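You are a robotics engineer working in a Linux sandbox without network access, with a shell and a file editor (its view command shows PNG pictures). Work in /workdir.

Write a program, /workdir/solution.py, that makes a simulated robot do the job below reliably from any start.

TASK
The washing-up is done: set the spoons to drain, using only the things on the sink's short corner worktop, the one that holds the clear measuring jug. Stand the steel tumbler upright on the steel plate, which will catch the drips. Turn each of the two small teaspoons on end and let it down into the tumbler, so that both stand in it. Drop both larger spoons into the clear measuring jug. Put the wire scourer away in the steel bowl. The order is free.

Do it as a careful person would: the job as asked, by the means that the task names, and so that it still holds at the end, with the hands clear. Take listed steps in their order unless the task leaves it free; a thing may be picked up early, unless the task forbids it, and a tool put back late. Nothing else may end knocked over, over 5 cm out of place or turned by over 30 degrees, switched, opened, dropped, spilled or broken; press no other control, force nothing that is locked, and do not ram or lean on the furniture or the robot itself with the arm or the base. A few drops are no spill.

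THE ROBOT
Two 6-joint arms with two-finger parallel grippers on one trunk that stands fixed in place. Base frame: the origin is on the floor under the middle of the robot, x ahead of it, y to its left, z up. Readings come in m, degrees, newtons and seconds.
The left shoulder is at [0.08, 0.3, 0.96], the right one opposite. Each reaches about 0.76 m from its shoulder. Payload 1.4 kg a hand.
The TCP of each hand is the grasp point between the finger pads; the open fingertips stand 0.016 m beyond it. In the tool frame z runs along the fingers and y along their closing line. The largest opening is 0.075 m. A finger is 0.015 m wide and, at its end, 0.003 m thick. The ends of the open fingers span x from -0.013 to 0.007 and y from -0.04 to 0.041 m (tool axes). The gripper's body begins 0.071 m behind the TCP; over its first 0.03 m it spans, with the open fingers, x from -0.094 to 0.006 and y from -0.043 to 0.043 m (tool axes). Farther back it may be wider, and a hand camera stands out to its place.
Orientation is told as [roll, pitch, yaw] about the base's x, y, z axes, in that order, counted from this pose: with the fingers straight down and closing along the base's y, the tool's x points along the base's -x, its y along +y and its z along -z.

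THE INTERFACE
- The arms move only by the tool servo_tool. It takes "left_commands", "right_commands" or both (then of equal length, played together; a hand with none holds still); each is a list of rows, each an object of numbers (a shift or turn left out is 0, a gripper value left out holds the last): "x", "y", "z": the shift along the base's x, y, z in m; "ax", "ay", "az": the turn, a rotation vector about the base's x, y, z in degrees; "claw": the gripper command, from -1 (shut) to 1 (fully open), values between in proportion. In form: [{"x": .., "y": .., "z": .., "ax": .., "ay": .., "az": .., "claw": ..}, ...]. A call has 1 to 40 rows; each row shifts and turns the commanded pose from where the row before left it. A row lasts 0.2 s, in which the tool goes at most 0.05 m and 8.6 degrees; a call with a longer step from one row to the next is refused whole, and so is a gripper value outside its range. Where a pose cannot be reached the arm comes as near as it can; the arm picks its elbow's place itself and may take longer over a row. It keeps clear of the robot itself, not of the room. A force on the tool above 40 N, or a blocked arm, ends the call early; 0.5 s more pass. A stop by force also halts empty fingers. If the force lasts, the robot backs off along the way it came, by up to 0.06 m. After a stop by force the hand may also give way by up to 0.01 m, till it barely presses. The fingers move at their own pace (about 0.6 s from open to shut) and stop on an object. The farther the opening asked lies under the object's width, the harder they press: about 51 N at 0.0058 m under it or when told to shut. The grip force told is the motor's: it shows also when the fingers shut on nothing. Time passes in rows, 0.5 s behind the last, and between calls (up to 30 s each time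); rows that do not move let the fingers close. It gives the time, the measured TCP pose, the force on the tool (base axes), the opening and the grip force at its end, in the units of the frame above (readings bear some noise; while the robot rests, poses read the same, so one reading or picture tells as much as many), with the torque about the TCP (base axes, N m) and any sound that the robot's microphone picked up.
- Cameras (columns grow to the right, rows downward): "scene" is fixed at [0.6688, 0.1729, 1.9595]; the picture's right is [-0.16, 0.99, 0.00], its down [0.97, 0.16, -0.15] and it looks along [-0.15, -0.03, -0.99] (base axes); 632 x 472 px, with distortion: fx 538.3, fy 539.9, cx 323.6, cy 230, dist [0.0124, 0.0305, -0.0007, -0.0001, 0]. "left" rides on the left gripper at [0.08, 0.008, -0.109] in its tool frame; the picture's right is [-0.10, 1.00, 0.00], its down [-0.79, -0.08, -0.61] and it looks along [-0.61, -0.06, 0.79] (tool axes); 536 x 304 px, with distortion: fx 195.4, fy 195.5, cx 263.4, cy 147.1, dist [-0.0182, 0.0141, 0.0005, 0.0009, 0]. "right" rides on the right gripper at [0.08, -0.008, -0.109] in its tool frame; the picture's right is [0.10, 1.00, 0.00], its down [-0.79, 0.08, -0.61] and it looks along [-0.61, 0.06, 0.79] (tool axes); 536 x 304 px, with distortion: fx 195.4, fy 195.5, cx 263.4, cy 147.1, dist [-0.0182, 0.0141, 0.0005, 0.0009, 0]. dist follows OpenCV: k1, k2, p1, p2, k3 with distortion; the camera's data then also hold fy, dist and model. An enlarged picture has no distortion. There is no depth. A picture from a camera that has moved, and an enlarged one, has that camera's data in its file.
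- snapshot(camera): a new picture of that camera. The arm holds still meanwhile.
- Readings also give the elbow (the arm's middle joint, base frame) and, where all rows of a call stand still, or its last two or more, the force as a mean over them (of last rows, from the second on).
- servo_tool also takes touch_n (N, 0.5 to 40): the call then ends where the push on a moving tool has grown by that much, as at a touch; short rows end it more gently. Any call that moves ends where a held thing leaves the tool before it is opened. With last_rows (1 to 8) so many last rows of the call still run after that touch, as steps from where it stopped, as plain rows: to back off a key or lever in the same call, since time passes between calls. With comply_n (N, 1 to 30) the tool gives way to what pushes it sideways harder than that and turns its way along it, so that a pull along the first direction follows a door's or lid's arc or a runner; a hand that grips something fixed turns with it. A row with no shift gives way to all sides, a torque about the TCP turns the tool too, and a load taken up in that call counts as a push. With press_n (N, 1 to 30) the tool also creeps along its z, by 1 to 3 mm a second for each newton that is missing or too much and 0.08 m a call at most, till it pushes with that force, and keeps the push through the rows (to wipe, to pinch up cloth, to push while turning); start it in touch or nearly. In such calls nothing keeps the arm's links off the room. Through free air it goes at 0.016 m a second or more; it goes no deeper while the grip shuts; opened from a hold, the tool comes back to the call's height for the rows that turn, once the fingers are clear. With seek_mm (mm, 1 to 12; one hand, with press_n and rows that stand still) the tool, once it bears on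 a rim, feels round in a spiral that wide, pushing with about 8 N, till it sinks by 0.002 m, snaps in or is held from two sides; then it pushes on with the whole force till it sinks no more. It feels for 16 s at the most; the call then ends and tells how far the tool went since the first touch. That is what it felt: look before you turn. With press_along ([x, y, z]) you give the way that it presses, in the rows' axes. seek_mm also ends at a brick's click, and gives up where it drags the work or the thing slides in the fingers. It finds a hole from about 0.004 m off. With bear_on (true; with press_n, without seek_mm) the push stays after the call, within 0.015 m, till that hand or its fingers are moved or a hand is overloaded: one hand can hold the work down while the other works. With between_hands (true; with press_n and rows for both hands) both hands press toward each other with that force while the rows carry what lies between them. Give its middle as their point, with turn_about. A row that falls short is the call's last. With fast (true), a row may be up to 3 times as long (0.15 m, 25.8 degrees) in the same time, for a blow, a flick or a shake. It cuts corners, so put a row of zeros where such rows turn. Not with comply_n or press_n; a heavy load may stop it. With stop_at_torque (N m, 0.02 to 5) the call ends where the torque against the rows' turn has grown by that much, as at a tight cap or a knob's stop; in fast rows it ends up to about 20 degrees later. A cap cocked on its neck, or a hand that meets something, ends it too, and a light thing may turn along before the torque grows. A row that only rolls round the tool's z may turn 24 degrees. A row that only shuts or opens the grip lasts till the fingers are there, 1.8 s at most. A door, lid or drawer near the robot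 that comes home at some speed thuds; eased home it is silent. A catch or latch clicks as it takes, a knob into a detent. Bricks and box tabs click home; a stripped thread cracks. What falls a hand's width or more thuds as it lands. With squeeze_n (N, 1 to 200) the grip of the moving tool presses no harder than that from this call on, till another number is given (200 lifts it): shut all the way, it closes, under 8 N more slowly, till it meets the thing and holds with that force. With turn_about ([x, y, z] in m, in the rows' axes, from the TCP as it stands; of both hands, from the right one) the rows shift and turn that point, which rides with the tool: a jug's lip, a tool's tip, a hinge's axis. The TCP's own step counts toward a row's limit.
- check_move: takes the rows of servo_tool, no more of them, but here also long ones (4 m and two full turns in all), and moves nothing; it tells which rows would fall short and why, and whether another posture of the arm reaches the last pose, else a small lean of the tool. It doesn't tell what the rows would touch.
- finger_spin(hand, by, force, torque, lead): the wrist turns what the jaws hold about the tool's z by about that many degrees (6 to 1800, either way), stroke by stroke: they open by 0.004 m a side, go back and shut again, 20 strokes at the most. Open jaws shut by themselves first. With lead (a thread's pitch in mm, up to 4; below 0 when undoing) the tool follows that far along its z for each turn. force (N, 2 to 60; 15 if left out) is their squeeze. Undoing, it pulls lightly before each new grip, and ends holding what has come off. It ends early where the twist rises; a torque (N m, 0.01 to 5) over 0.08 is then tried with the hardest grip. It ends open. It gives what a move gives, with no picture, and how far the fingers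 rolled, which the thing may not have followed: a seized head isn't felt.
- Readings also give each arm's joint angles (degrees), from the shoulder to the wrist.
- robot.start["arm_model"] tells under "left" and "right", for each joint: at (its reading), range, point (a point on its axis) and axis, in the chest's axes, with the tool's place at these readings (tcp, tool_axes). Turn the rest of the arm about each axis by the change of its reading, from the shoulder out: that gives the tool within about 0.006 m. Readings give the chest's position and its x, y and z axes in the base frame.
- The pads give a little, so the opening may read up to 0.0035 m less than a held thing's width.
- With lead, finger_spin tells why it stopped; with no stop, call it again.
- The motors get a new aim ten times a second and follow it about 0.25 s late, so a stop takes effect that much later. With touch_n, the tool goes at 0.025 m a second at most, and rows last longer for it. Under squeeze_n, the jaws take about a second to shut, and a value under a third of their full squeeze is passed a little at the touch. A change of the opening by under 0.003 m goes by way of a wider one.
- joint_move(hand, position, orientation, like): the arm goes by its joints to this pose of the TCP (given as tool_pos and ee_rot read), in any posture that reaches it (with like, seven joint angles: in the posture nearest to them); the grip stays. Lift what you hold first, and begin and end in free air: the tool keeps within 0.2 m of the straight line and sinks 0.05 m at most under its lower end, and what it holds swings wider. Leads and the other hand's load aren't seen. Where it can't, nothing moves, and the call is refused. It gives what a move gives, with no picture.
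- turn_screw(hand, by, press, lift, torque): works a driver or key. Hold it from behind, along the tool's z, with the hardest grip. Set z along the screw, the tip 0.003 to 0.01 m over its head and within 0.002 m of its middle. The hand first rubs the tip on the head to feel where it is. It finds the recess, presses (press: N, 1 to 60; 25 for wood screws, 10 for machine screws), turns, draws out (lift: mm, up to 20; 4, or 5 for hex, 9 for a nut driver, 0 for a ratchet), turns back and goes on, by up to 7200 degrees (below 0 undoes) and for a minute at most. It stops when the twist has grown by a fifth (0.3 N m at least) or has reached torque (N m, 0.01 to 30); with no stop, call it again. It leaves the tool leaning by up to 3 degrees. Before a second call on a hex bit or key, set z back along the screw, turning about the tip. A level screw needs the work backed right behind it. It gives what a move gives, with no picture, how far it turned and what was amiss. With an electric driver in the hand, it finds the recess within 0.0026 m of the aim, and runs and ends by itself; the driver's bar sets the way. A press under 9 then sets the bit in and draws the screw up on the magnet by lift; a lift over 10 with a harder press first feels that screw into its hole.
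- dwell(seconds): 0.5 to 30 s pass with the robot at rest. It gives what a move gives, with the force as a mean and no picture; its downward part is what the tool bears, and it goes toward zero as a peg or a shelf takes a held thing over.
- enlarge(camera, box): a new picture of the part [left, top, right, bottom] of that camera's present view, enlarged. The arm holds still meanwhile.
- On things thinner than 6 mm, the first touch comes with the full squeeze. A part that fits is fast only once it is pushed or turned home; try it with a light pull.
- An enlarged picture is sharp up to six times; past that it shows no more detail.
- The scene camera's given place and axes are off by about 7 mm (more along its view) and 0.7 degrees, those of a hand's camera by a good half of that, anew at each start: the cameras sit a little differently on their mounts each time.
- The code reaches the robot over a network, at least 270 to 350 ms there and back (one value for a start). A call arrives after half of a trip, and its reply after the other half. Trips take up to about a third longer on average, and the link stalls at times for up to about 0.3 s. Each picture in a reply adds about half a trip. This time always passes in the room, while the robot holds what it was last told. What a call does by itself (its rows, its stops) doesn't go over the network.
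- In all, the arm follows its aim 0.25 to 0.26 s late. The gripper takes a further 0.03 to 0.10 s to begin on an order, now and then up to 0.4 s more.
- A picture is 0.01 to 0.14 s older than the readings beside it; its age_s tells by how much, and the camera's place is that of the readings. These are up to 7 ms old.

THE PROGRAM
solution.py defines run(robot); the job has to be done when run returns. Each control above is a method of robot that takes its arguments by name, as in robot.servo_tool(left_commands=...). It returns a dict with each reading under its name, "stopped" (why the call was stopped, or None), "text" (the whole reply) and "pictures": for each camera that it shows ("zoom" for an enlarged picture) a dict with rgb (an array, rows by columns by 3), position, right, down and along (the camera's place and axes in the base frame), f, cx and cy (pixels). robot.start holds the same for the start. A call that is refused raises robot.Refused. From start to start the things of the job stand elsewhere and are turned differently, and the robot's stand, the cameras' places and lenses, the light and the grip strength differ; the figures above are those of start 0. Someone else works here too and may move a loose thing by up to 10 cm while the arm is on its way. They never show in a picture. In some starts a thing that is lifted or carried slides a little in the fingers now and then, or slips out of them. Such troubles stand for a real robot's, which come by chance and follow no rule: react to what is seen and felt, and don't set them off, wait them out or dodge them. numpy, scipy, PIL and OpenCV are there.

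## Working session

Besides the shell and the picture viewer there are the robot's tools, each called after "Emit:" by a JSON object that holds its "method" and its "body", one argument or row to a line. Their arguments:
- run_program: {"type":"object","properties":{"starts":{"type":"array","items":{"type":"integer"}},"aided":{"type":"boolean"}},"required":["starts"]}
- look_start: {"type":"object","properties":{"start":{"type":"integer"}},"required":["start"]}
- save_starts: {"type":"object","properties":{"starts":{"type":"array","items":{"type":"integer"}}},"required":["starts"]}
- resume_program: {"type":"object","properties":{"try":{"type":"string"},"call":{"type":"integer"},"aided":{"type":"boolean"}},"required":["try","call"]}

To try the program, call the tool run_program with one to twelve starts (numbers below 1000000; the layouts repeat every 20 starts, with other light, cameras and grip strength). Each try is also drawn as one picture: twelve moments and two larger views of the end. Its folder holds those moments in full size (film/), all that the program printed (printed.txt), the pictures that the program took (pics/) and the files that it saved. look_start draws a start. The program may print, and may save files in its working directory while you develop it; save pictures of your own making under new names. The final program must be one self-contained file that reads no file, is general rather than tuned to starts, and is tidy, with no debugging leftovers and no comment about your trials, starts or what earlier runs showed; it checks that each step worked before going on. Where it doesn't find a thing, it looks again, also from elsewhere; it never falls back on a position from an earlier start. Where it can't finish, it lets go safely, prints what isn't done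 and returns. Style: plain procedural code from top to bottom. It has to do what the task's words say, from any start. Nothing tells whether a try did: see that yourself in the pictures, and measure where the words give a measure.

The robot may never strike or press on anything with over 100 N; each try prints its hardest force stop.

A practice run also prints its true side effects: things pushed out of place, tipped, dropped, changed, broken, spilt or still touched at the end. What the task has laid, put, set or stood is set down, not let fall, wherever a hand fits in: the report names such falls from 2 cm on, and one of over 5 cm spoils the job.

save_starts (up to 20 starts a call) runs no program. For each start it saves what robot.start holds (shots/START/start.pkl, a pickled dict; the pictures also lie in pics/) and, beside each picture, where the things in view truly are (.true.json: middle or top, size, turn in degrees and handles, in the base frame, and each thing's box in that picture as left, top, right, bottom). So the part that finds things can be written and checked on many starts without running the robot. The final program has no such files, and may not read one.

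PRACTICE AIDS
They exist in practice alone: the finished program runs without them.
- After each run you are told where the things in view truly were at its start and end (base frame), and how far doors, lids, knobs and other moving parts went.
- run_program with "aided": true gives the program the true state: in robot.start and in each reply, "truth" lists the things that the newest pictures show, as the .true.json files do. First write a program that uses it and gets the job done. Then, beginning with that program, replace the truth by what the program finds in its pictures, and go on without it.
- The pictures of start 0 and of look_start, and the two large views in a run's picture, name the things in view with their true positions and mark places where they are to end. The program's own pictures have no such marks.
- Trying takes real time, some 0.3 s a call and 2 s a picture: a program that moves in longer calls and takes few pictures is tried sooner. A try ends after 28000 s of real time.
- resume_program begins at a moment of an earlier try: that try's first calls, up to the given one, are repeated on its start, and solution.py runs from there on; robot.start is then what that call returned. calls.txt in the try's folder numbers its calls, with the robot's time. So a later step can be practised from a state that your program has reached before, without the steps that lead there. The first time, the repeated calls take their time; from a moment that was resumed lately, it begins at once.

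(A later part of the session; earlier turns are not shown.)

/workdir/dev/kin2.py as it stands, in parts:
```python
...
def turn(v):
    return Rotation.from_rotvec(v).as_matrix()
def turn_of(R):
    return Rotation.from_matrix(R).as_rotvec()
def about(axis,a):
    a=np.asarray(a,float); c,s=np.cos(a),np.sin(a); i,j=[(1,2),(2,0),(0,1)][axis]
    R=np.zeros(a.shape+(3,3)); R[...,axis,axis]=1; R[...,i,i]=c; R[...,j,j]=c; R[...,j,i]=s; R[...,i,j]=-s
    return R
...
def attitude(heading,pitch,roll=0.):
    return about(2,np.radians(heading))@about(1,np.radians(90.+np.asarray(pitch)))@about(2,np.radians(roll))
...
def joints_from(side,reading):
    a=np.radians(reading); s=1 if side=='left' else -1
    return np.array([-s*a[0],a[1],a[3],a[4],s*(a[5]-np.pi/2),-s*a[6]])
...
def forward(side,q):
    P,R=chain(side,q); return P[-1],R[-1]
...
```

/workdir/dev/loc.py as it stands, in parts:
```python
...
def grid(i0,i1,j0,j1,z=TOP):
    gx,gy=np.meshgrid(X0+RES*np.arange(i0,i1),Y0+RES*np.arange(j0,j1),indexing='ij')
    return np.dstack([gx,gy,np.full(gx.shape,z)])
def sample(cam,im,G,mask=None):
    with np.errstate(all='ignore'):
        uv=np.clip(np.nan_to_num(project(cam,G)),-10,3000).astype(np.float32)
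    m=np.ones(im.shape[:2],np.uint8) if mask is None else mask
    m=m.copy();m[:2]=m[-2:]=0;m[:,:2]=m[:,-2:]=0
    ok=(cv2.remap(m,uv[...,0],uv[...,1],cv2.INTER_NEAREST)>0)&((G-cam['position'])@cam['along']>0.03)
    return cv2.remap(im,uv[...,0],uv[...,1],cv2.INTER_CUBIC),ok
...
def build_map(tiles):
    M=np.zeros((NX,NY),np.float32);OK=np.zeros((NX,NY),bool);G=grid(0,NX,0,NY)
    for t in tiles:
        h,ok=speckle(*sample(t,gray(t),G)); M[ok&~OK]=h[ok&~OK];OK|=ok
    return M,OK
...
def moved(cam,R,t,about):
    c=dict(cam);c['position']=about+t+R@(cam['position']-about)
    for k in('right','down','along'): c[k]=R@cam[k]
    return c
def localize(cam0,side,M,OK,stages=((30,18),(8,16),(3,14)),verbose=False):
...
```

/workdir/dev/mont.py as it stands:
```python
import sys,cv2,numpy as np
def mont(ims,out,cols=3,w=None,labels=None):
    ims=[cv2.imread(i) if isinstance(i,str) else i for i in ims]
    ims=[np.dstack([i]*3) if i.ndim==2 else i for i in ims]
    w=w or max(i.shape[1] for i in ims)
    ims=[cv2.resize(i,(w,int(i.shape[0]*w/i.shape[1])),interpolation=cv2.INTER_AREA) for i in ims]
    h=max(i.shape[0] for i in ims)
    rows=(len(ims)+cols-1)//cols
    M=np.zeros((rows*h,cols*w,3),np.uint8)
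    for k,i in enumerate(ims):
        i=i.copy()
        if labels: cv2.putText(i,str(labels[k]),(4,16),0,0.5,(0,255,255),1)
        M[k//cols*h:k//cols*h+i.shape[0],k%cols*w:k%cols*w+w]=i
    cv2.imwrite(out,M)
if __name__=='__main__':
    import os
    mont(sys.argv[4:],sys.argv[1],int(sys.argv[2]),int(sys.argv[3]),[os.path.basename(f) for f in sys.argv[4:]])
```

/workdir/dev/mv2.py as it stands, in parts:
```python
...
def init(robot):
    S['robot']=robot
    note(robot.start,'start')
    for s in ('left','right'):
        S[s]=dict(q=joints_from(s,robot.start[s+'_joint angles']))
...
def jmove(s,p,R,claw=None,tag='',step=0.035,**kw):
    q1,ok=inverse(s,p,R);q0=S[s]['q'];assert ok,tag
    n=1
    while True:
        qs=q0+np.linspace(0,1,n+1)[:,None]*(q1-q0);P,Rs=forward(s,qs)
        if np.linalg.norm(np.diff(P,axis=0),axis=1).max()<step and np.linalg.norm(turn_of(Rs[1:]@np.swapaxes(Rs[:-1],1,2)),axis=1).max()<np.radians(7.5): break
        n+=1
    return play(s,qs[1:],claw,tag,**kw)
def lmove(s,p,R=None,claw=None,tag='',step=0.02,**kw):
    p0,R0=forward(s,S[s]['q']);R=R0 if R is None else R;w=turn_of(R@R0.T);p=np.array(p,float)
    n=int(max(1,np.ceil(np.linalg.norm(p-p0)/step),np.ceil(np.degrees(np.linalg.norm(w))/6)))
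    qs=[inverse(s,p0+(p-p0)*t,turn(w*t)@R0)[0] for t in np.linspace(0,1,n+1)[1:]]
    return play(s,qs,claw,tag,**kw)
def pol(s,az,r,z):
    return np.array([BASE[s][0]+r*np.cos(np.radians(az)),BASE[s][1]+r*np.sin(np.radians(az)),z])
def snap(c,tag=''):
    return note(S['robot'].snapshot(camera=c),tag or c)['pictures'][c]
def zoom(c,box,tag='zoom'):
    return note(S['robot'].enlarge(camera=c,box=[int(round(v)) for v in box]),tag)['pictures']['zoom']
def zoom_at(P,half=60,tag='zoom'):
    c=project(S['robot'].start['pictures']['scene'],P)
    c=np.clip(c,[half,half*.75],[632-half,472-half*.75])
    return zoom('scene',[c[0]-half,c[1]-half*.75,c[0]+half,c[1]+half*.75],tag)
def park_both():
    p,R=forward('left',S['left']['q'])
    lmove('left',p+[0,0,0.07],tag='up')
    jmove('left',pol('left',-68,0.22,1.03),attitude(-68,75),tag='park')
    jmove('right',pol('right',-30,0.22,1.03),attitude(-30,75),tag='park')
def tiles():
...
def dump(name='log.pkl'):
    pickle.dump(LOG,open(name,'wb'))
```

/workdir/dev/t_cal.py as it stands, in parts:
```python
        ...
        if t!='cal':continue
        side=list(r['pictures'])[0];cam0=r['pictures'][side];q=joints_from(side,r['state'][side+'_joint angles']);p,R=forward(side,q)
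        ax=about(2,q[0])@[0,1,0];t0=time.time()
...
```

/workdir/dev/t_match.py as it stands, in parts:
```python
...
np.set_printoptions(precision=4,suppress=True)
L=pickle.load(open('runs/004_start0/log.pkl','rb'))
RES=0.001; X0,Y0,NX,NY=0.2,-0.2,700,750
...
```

```bash
cd /workdir; cat > dev/e3.py <<'EOF'
def run(robot):
    global print
    f=open('out.txt','w');pr=print;print=lambda *a:pr(*a,file=f,flush=True)
    init(robot)
    park_both()
    tiles()
    s='left'
    for i,(az,r,z,th,roll) in enumerate([(-30,0.3,0.98,80,0),(0,0.38,0.97,85,0),(-20,0.4,0.98,80,-70),(-30,0.42,0.98,75,90),(-10,0.45,1.0,60,-40),(-15,0.58,1.06,50,-90),(-10,0.66,1.08,30,-90)]):
        jmove(s,pol(s,az,r,z),attitude(az,th,roll),tag='p%d'%i)
        snap(s,'cal')
    for roll,claw in ((-90,1),(0,1),(0,-0.2),(0,-1),(90,1)):
        p=pol(s,0,0.72,1.08);R=attitude(0,-5,roll)
        jmove(s,p,R,claw=claw,tag='g')
        lmove(s,p,R,claw=claw,tag='g')
        zoom_at(p-[0.11,0,0],105,'shape')
        if roll==0: zoom('left',[180,80,350,177],'tips')
        else: snap(s,'cal')
    jmove(s,pol(s,-20,0.42,1.0),attitude(-20,50),claw=1)
    jmove(s,pol(s,-22,0.36,0.93),attitude(-22,40),claw=1)
    snap(s,'cal')
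    jmove('left',pol('left',-20,0.3,1.03),attitude(-20,75),tag='park')
    s='right'
    jmove(s,pol(s,25,0.35,0.99),attitude(25,80));snap(s,'cal')
    jmove(s,pol(s,35,0.42,0.98),attitude(35,75,-60));snap(s,'cal')
    jmove(s,pol(s,45,0.36,0.94),attitude(70,35));snap(s,'cal')
    zoom(s,[268,0,536,152],'side')
    dump()
EOF
cat dev/kin2.py dev/mv2.py dev/e3.py > solution.py
cat > dev/t_mos.py <<'EOF'
import sys; sys.path.insert(0,'dev')
from loc import *
from mont import mont
import pickle,glob
ims=[]
for f in sorted(glob.glob('runs/005_*/log.pkl')):
    L=pickle.load(open(f,'rb'));G=grid(0,NX,0,NY)
    base=[r for t,r in L if t=='scene'][0]['pictures']['scene']
    M,_=sample(base,base['rgb'],G)
    for t,r in L:
        if t=='tile':
            c=r['pictures']['zoom'];o,ok=sample(c,c['rgb'],G);M[ok]=o[ok]
    ims.append(M[...,::-1])
mont(ims,'view/a.png',2,800)
EOF
python3 dev/t_mos.py
```

```text
(no output)
```

Emit:
{"method": "run_program", "body": {
  "starts": [40],
  "aided": true
}}

```text
start 40: the program ran to its end; ended at 74 s after 55 calls; force stops 0; side effects: none; picture: runs/006_start40/film.png
truly, at the start (base frame, m): steel tumbler middle [0.545, 0.384, 0.866], turned -83.0 degrees; steel dinner plate middle [0.734, 0.397, 0.83], turned -172.0 degrees; teaspoon middle [0.445, 0.408, 0.827], turned 94.0 degrees; tumbler top [0.545, 0.384, 0.824], turned -83.0 degrees; teaspoon middle [0.449, 0.261, 0.827], turned -177.0 degrees; spoon middle [0.45, 0.198, 0.829], turned -8.0 degrees; measuring jug middle [0.691, 0.126, 0.892], turned 176.0 degrees; spoon middle [0.407, 0.055, 0.829], turned 173.0 degrees; steel scourer middle [0.36, -0.06, 0.837], turned -156.0 degrees; used steel bowl middle [0.694, -0.066, 0.845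], turned 65.0 degrees; sink unit cupboard door middle [0.374, 0.218, 0.47], turned to 0.0 degrees (shut 0.0, open 94.0)
truly, at the end (base frame, m): steel tumbler middle [0.545, 0.384, 0.866], turned -83.0 degrees; steel dinner plate middle [0.734, 0.397, 0.83], turned -172.0 degrees; teaspoon middle [0.445, 0.408, 0.827], turned 94.0 degrees; tumbler top [0.545, 0.384, 0.824], turned -83.0 degrees; teaspoon middle [0.449, 0.261, 0.827], turned -177.0 degrees; spoon middle [0.45, 0.198, 0.829], turned -8.0 degrees; measuring jug middle [0.691, 0.126, 0.892], turned 176.0 degrees; spoon middle [0.407, 0.055, 0.829], turned 173.0 degrees; steel scourer middle [0.36, -0.06, 0.837], turned -156.0 degrees; used steel bowl middle [0.694, -0.066, 0.845], turned 65.0 degrees
truly, parts that move: sink unit cupboard door turns from 0 (shut) to 94 (open) degrees: 0 at the start, 0 to 0 on the way, 0 at the end
```

View /workdir/view/a.png

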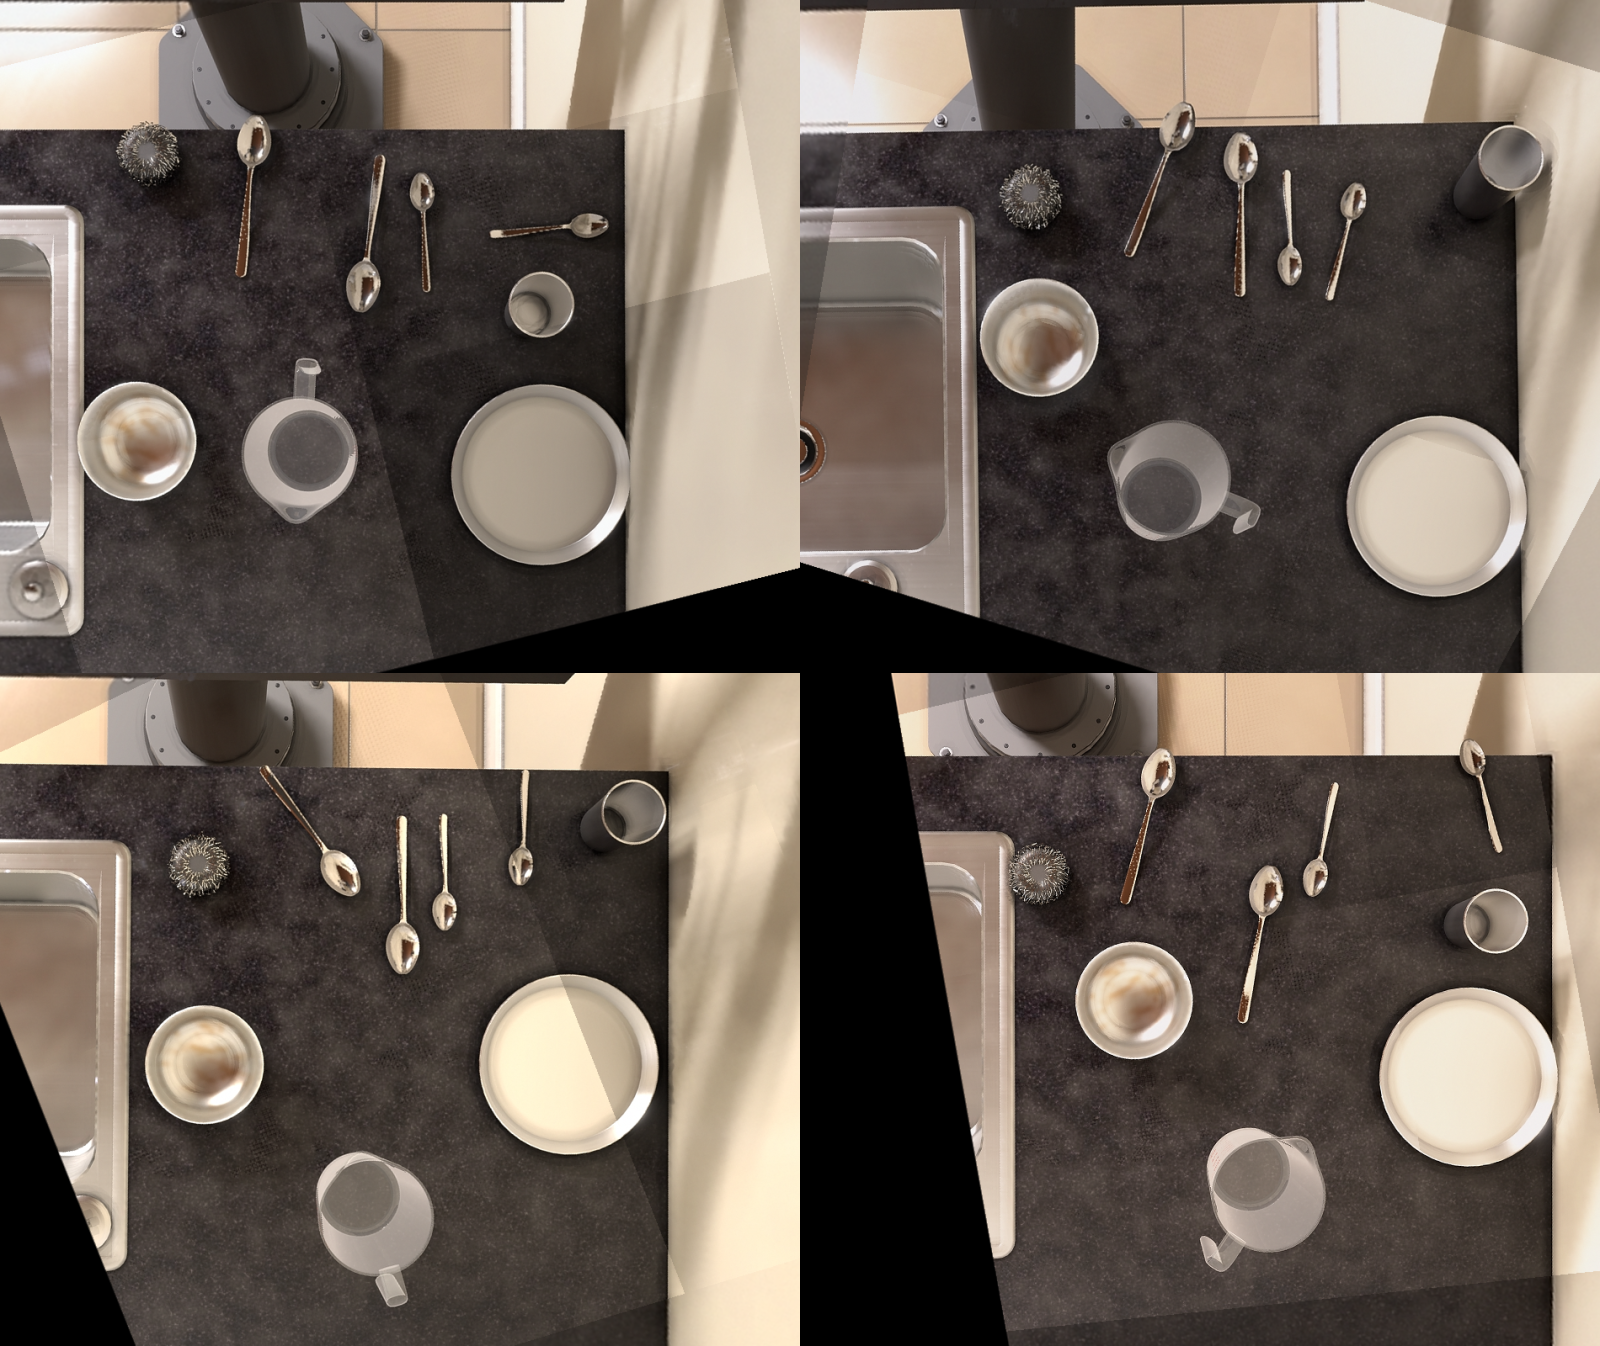

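```bash
cd /workdir; cat > dev/t_shape.py <<'EOF'
import sys; sys.path.insert(0,'dev')
from loc import *
from mont import mont
import pickle,glob
L=pickle.load(open('runs/006_start40/log.pkl','rb'))
M,OK=build_map([r['pictures']['zoom'] for t,r in L if t=='tile'])
def camR(c): 
    U,_,V=np.linalg.svd(np.array([c[k] for k in('right','down','along')]).T);return U@V
D=[]
for t,r in L:
    if t!='cal' or 'left' not in r['pictures']:continue
    side='left';cam0=r['pictures'][side];q=joints_from(side,r['state'][side+'_joint angles']);p,R=forward(side,q);ax=about(2,q[0])@[0,1,0]
    for sag in (3,6,0):
        got,info=localize(moved(cam0,turn(ax*np.radians(sag)),np.array([0,0,-0.002*sag]),p),side,M,OK)
        if got: break
    print(np.round(np.degrees(q)),info)
    if got: D.append((q,R.T@(cam0['position']-p),R.T@camR(cam0),got[0]['position'],camR(got[0])))
sig=np.r_[np.radians([1,1,1.5,5,1,4]),[0.008]*3,[0.007]*3,[0.025]*3,[0.012]*3,0.01,0.01]
def model(x,q):
    qq=q+x[:6];qq[3]+=x[19]*np.sin(q[1:4].sum())
    p,R=forward('left',qq);p=p+R@x[6:9];R=R@turn(x[9:12]);o=np.array([0.5,0.2,0.82]);W=turn(x[15:18]);return o+x[12:15]+(1+x[18])*W@(p-o),W@R
def resid(y):
    E=[]
    for q,ct,cR,pm,Rm in D:
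        p,R=model(y*sig,q);E.append(np.r_[(p+R@ct-pm)/0.001,turn_of(R@cR@Rm.T)/0.004])
    return np.r_[np.ravel(E),y]
s=least_squares(resid,np.zeros(20));x=s.x*sig;print(x,np.std(s.fun))
ims=[]
for t,r in L:
    if t=='shape':
        c=r['pictures']['zoom'];q=joints_from('left',r['state']['left_joint angles']);p,R=model(x,q)
        side=abs(q[5])>1
        a,b=np.meshgrid(np.arange(-0.13,0.13,0.0005),np.arange(-0.30,0.04,0.0005),indexing='ij')
        G=p+np.dstack([a if side else 0*a-0.03,0*a if side else a,b])@R.T
        o,ok=sample(c,c['rgb'],G);o=np.uint8(255*(o[...,::-1]/255.)**0.6).copy()
        for k in range(-12,13,2):
            i=int((k/100+0.13)/0.0005);o[i,::4]=(0,0,255) if k==0 else (0,255,0);cv2.putText(o,str(k),(2,i),0,0.4,(0,255,255),1)
        for k in range(-28,4,2):
            j=int((k/100+0.30)/0.0005);o[::4,j]=(0,0,255) if k==0 else (0,255,0);cv2.putText(o,str(k),(j-12,12),0,0.4,(0,255,255),1)
        ims.append(o)
mont(ims[:4],'view/a.png',2,680)
mont([r['pictures']['zoom']['rgb'][...,::-1] for t,r in L if t in('tips','side')],'view/b.png',2,536)
print([r['state']['left_gripper_width'] for t,r in L if t=='tips'])
EOF
python3 dev/t_shape.py
```

```text
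[-30.   6.  98.  67.  -0.   1.] [(263, 236, 0.12), (340, 333, 0.08), (352, 350, 0.08)]
[-0. 30. 68. 77. -0.  0.] [(398, 398, 0.16), (501, 501, 0.14), (522, 522, 0.14)]
[-14.  24.  76.  71.  -1. -64.] [(449, 432, 0.14), (505, 505, 0.15), (518, 518, 0.14)]
[-36.  20.  83.  62.   1.  83.] [(300, 248, 0.12), (405, 404, 0.08), (412, 412, 0.09)]
[ -6.  19.  81.  50.  -2. -36.] [(246, 218, 0.19), (386, 377, 0.13), (384, 384, 0.12)]
[ -9.  39.  47.  54.  -3. -86.] [(238, 227, 0.12), (293, 288, 0.1), (302, 302, 0.12)]
[ -5.  44.  47.  29.  -4. -87.] [(200, 125, 0.39), (254, 236, 0.15), (269, 267, 0.15)]
[  5.  54.  60. -30.  -5. -90.] [(49, 21, 6.21), (87, 87, 0.12), (98, 98, 0.08)]
[ -4.  54.  61. -30.   4.  90.] [(155, 140, 0.52), (194, 194, 0.07), (194, 194, 0.07)]
[-21. -10. 137.   3.  -0.   0.] [(146, 143, 0.33), (166, 165, 0.11), (170, 169, 0.12)]
[ 0.005   0.0131 -0.0164  0.1303  0.0111 -0.002   0.0047  0.0014 -0.0019  0.0022  0.0013 -0.0001  0.0279 -0.0094 -0.003  -0.0029 -0.0073  0.0027  0.0092
  0.0111] 0.7283026363759375
[0.0749, 0.0293, 0.0]
```

View /workdir/view/a.png

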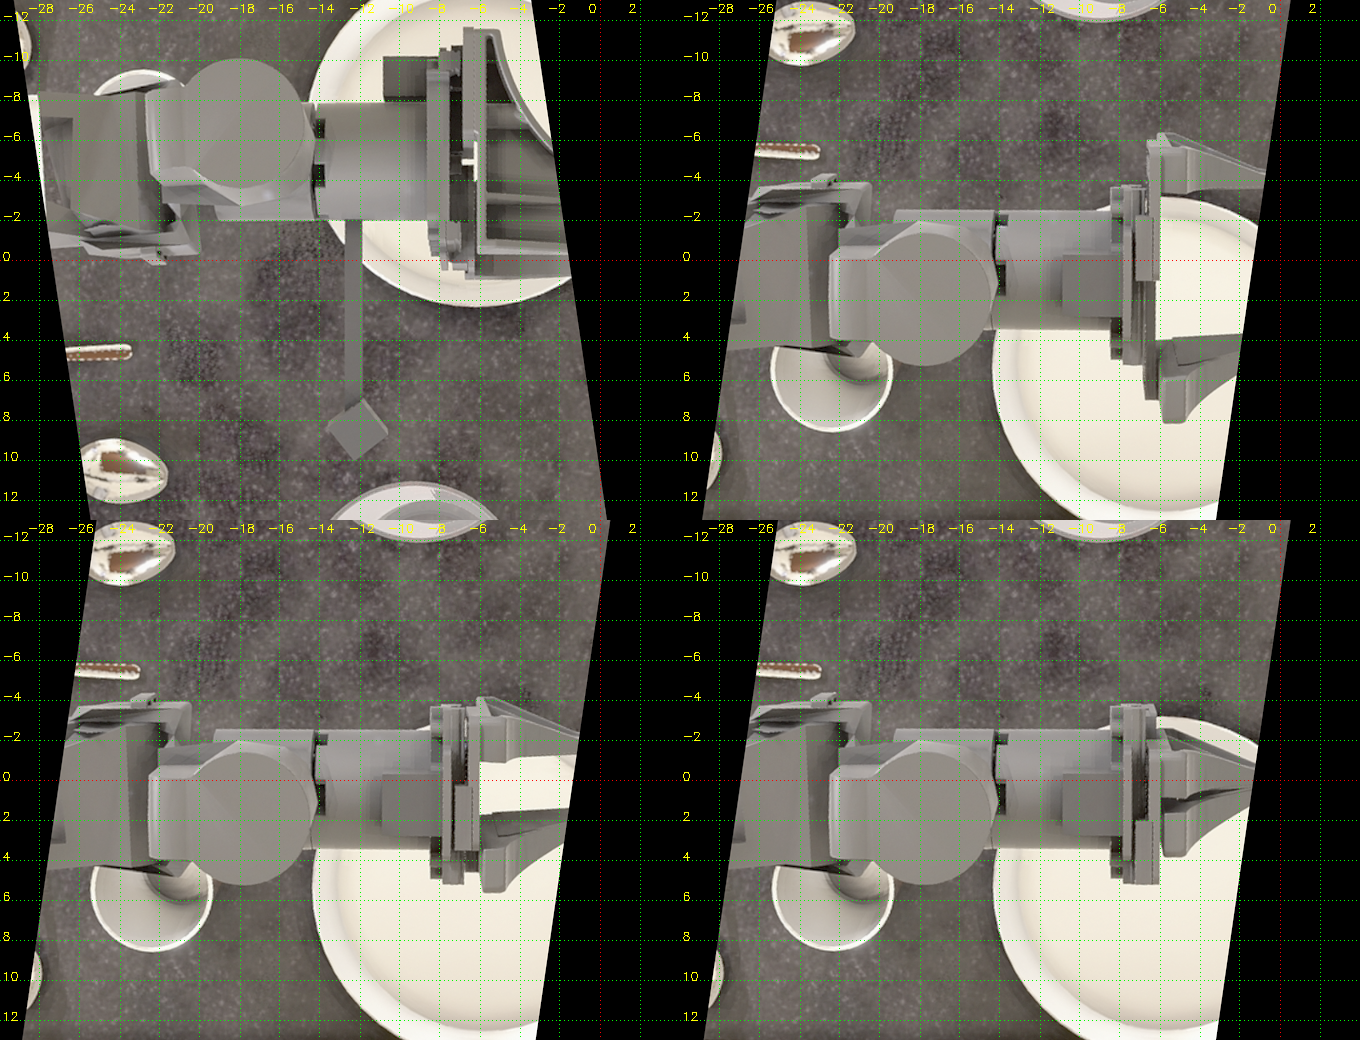

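View /workdir/view/b.png

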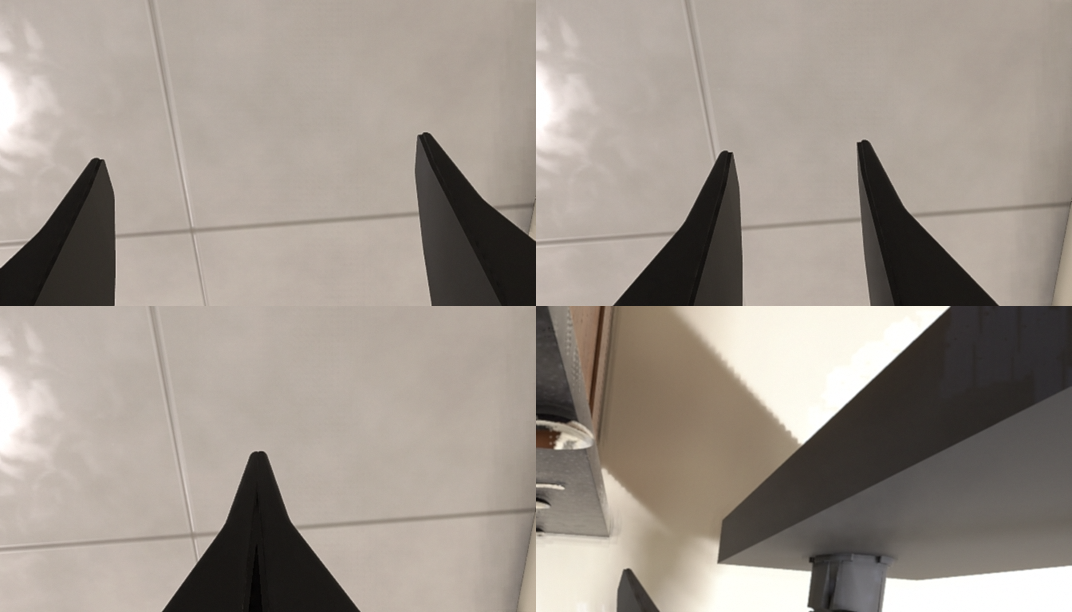

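```bash
cd /workdir; cat > dev/t_sp.py <<'EOF'
import sys; sys.path.insert(0,'dev')
from loc import *
from mont import mont
import pickle
L=pickle.load(open('runs/004_start0/log.pkl','rb'))
Z=[r['pictures']['zoom'] for t,r in L if t.startswith('zoom')]
def view(c,o,ex,ey,xr,yr,res=0.00025,gam=0.8):
    b,a=np.meshgrid(np.arange(*yr,res),np.arange(*xr,res),indexing='ij')
    G=np.array(o)+a[...,None]*ex+b[...,None]*ey
    im,_=sample(c,c['rgb'],G);im=np.uint8(255*(im[...,::-1]/255.)**gam).copy()
    for k in range(int(np.ceil(xr[0]*100)),int(xr[1]*100)+1):
        j=int((k/100-xr[0])/res)
        if j<im.shape[1]: im[::4,j]=(0,0,255) if k==0 else (0,255,0);cv2.putText(im,str(k),(j-8,10),0,0.4,(0,255,255),1)
    for k in range(int(np.ceil(yr[0]*100)),int(yr[1]*100)+1):
        j=int((k/100-yr[0])/res)
        if j<im.shape[0]: im[j,::4]=(0,0,255) if k==0 else (0,255,0);cv2.putText(im,str(k),(0,j),0,0.4,(0,255,255),1)
    return im
def fr(y): y=np.radians(y);return np.array([np.cos(y),np.sin(y),0]),np.array([-np.sin(y),np.cos(y),0])
off=np.array([0.006,0.003,0])
ims=[view(Z[3],np.array([0.45,0.198,0.832])+off,*fr(-8),(-0.11,0.11),(-0.035,0.035)),view(Z[2],np.array([0.445,0.408,0.83])+off,*fr(94),(-0.11,0.11),(-0.035,0.035))]
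# side views from the hand camera
import pickle
M,OK=build_map([r['pictures']['zoom'] for t,r in L if t.startswith('zoom')])
r=[r for t,r in L if t=='left6'][0];c=r['pictures']['left']
big=cv2.resize(c['rgb'][:200,100:520,::-1][::-1,::-1],None,fx=2.1,fy=2.1,interpolation=cv2.INTER_CUBIC)[:,:880]
cv2.imwrite('view/a.png',np.vstack([i[:,:880] for i in ims]+[big]))
EOF
python3 dev/t_sp.py
```

```text
(no output)
```

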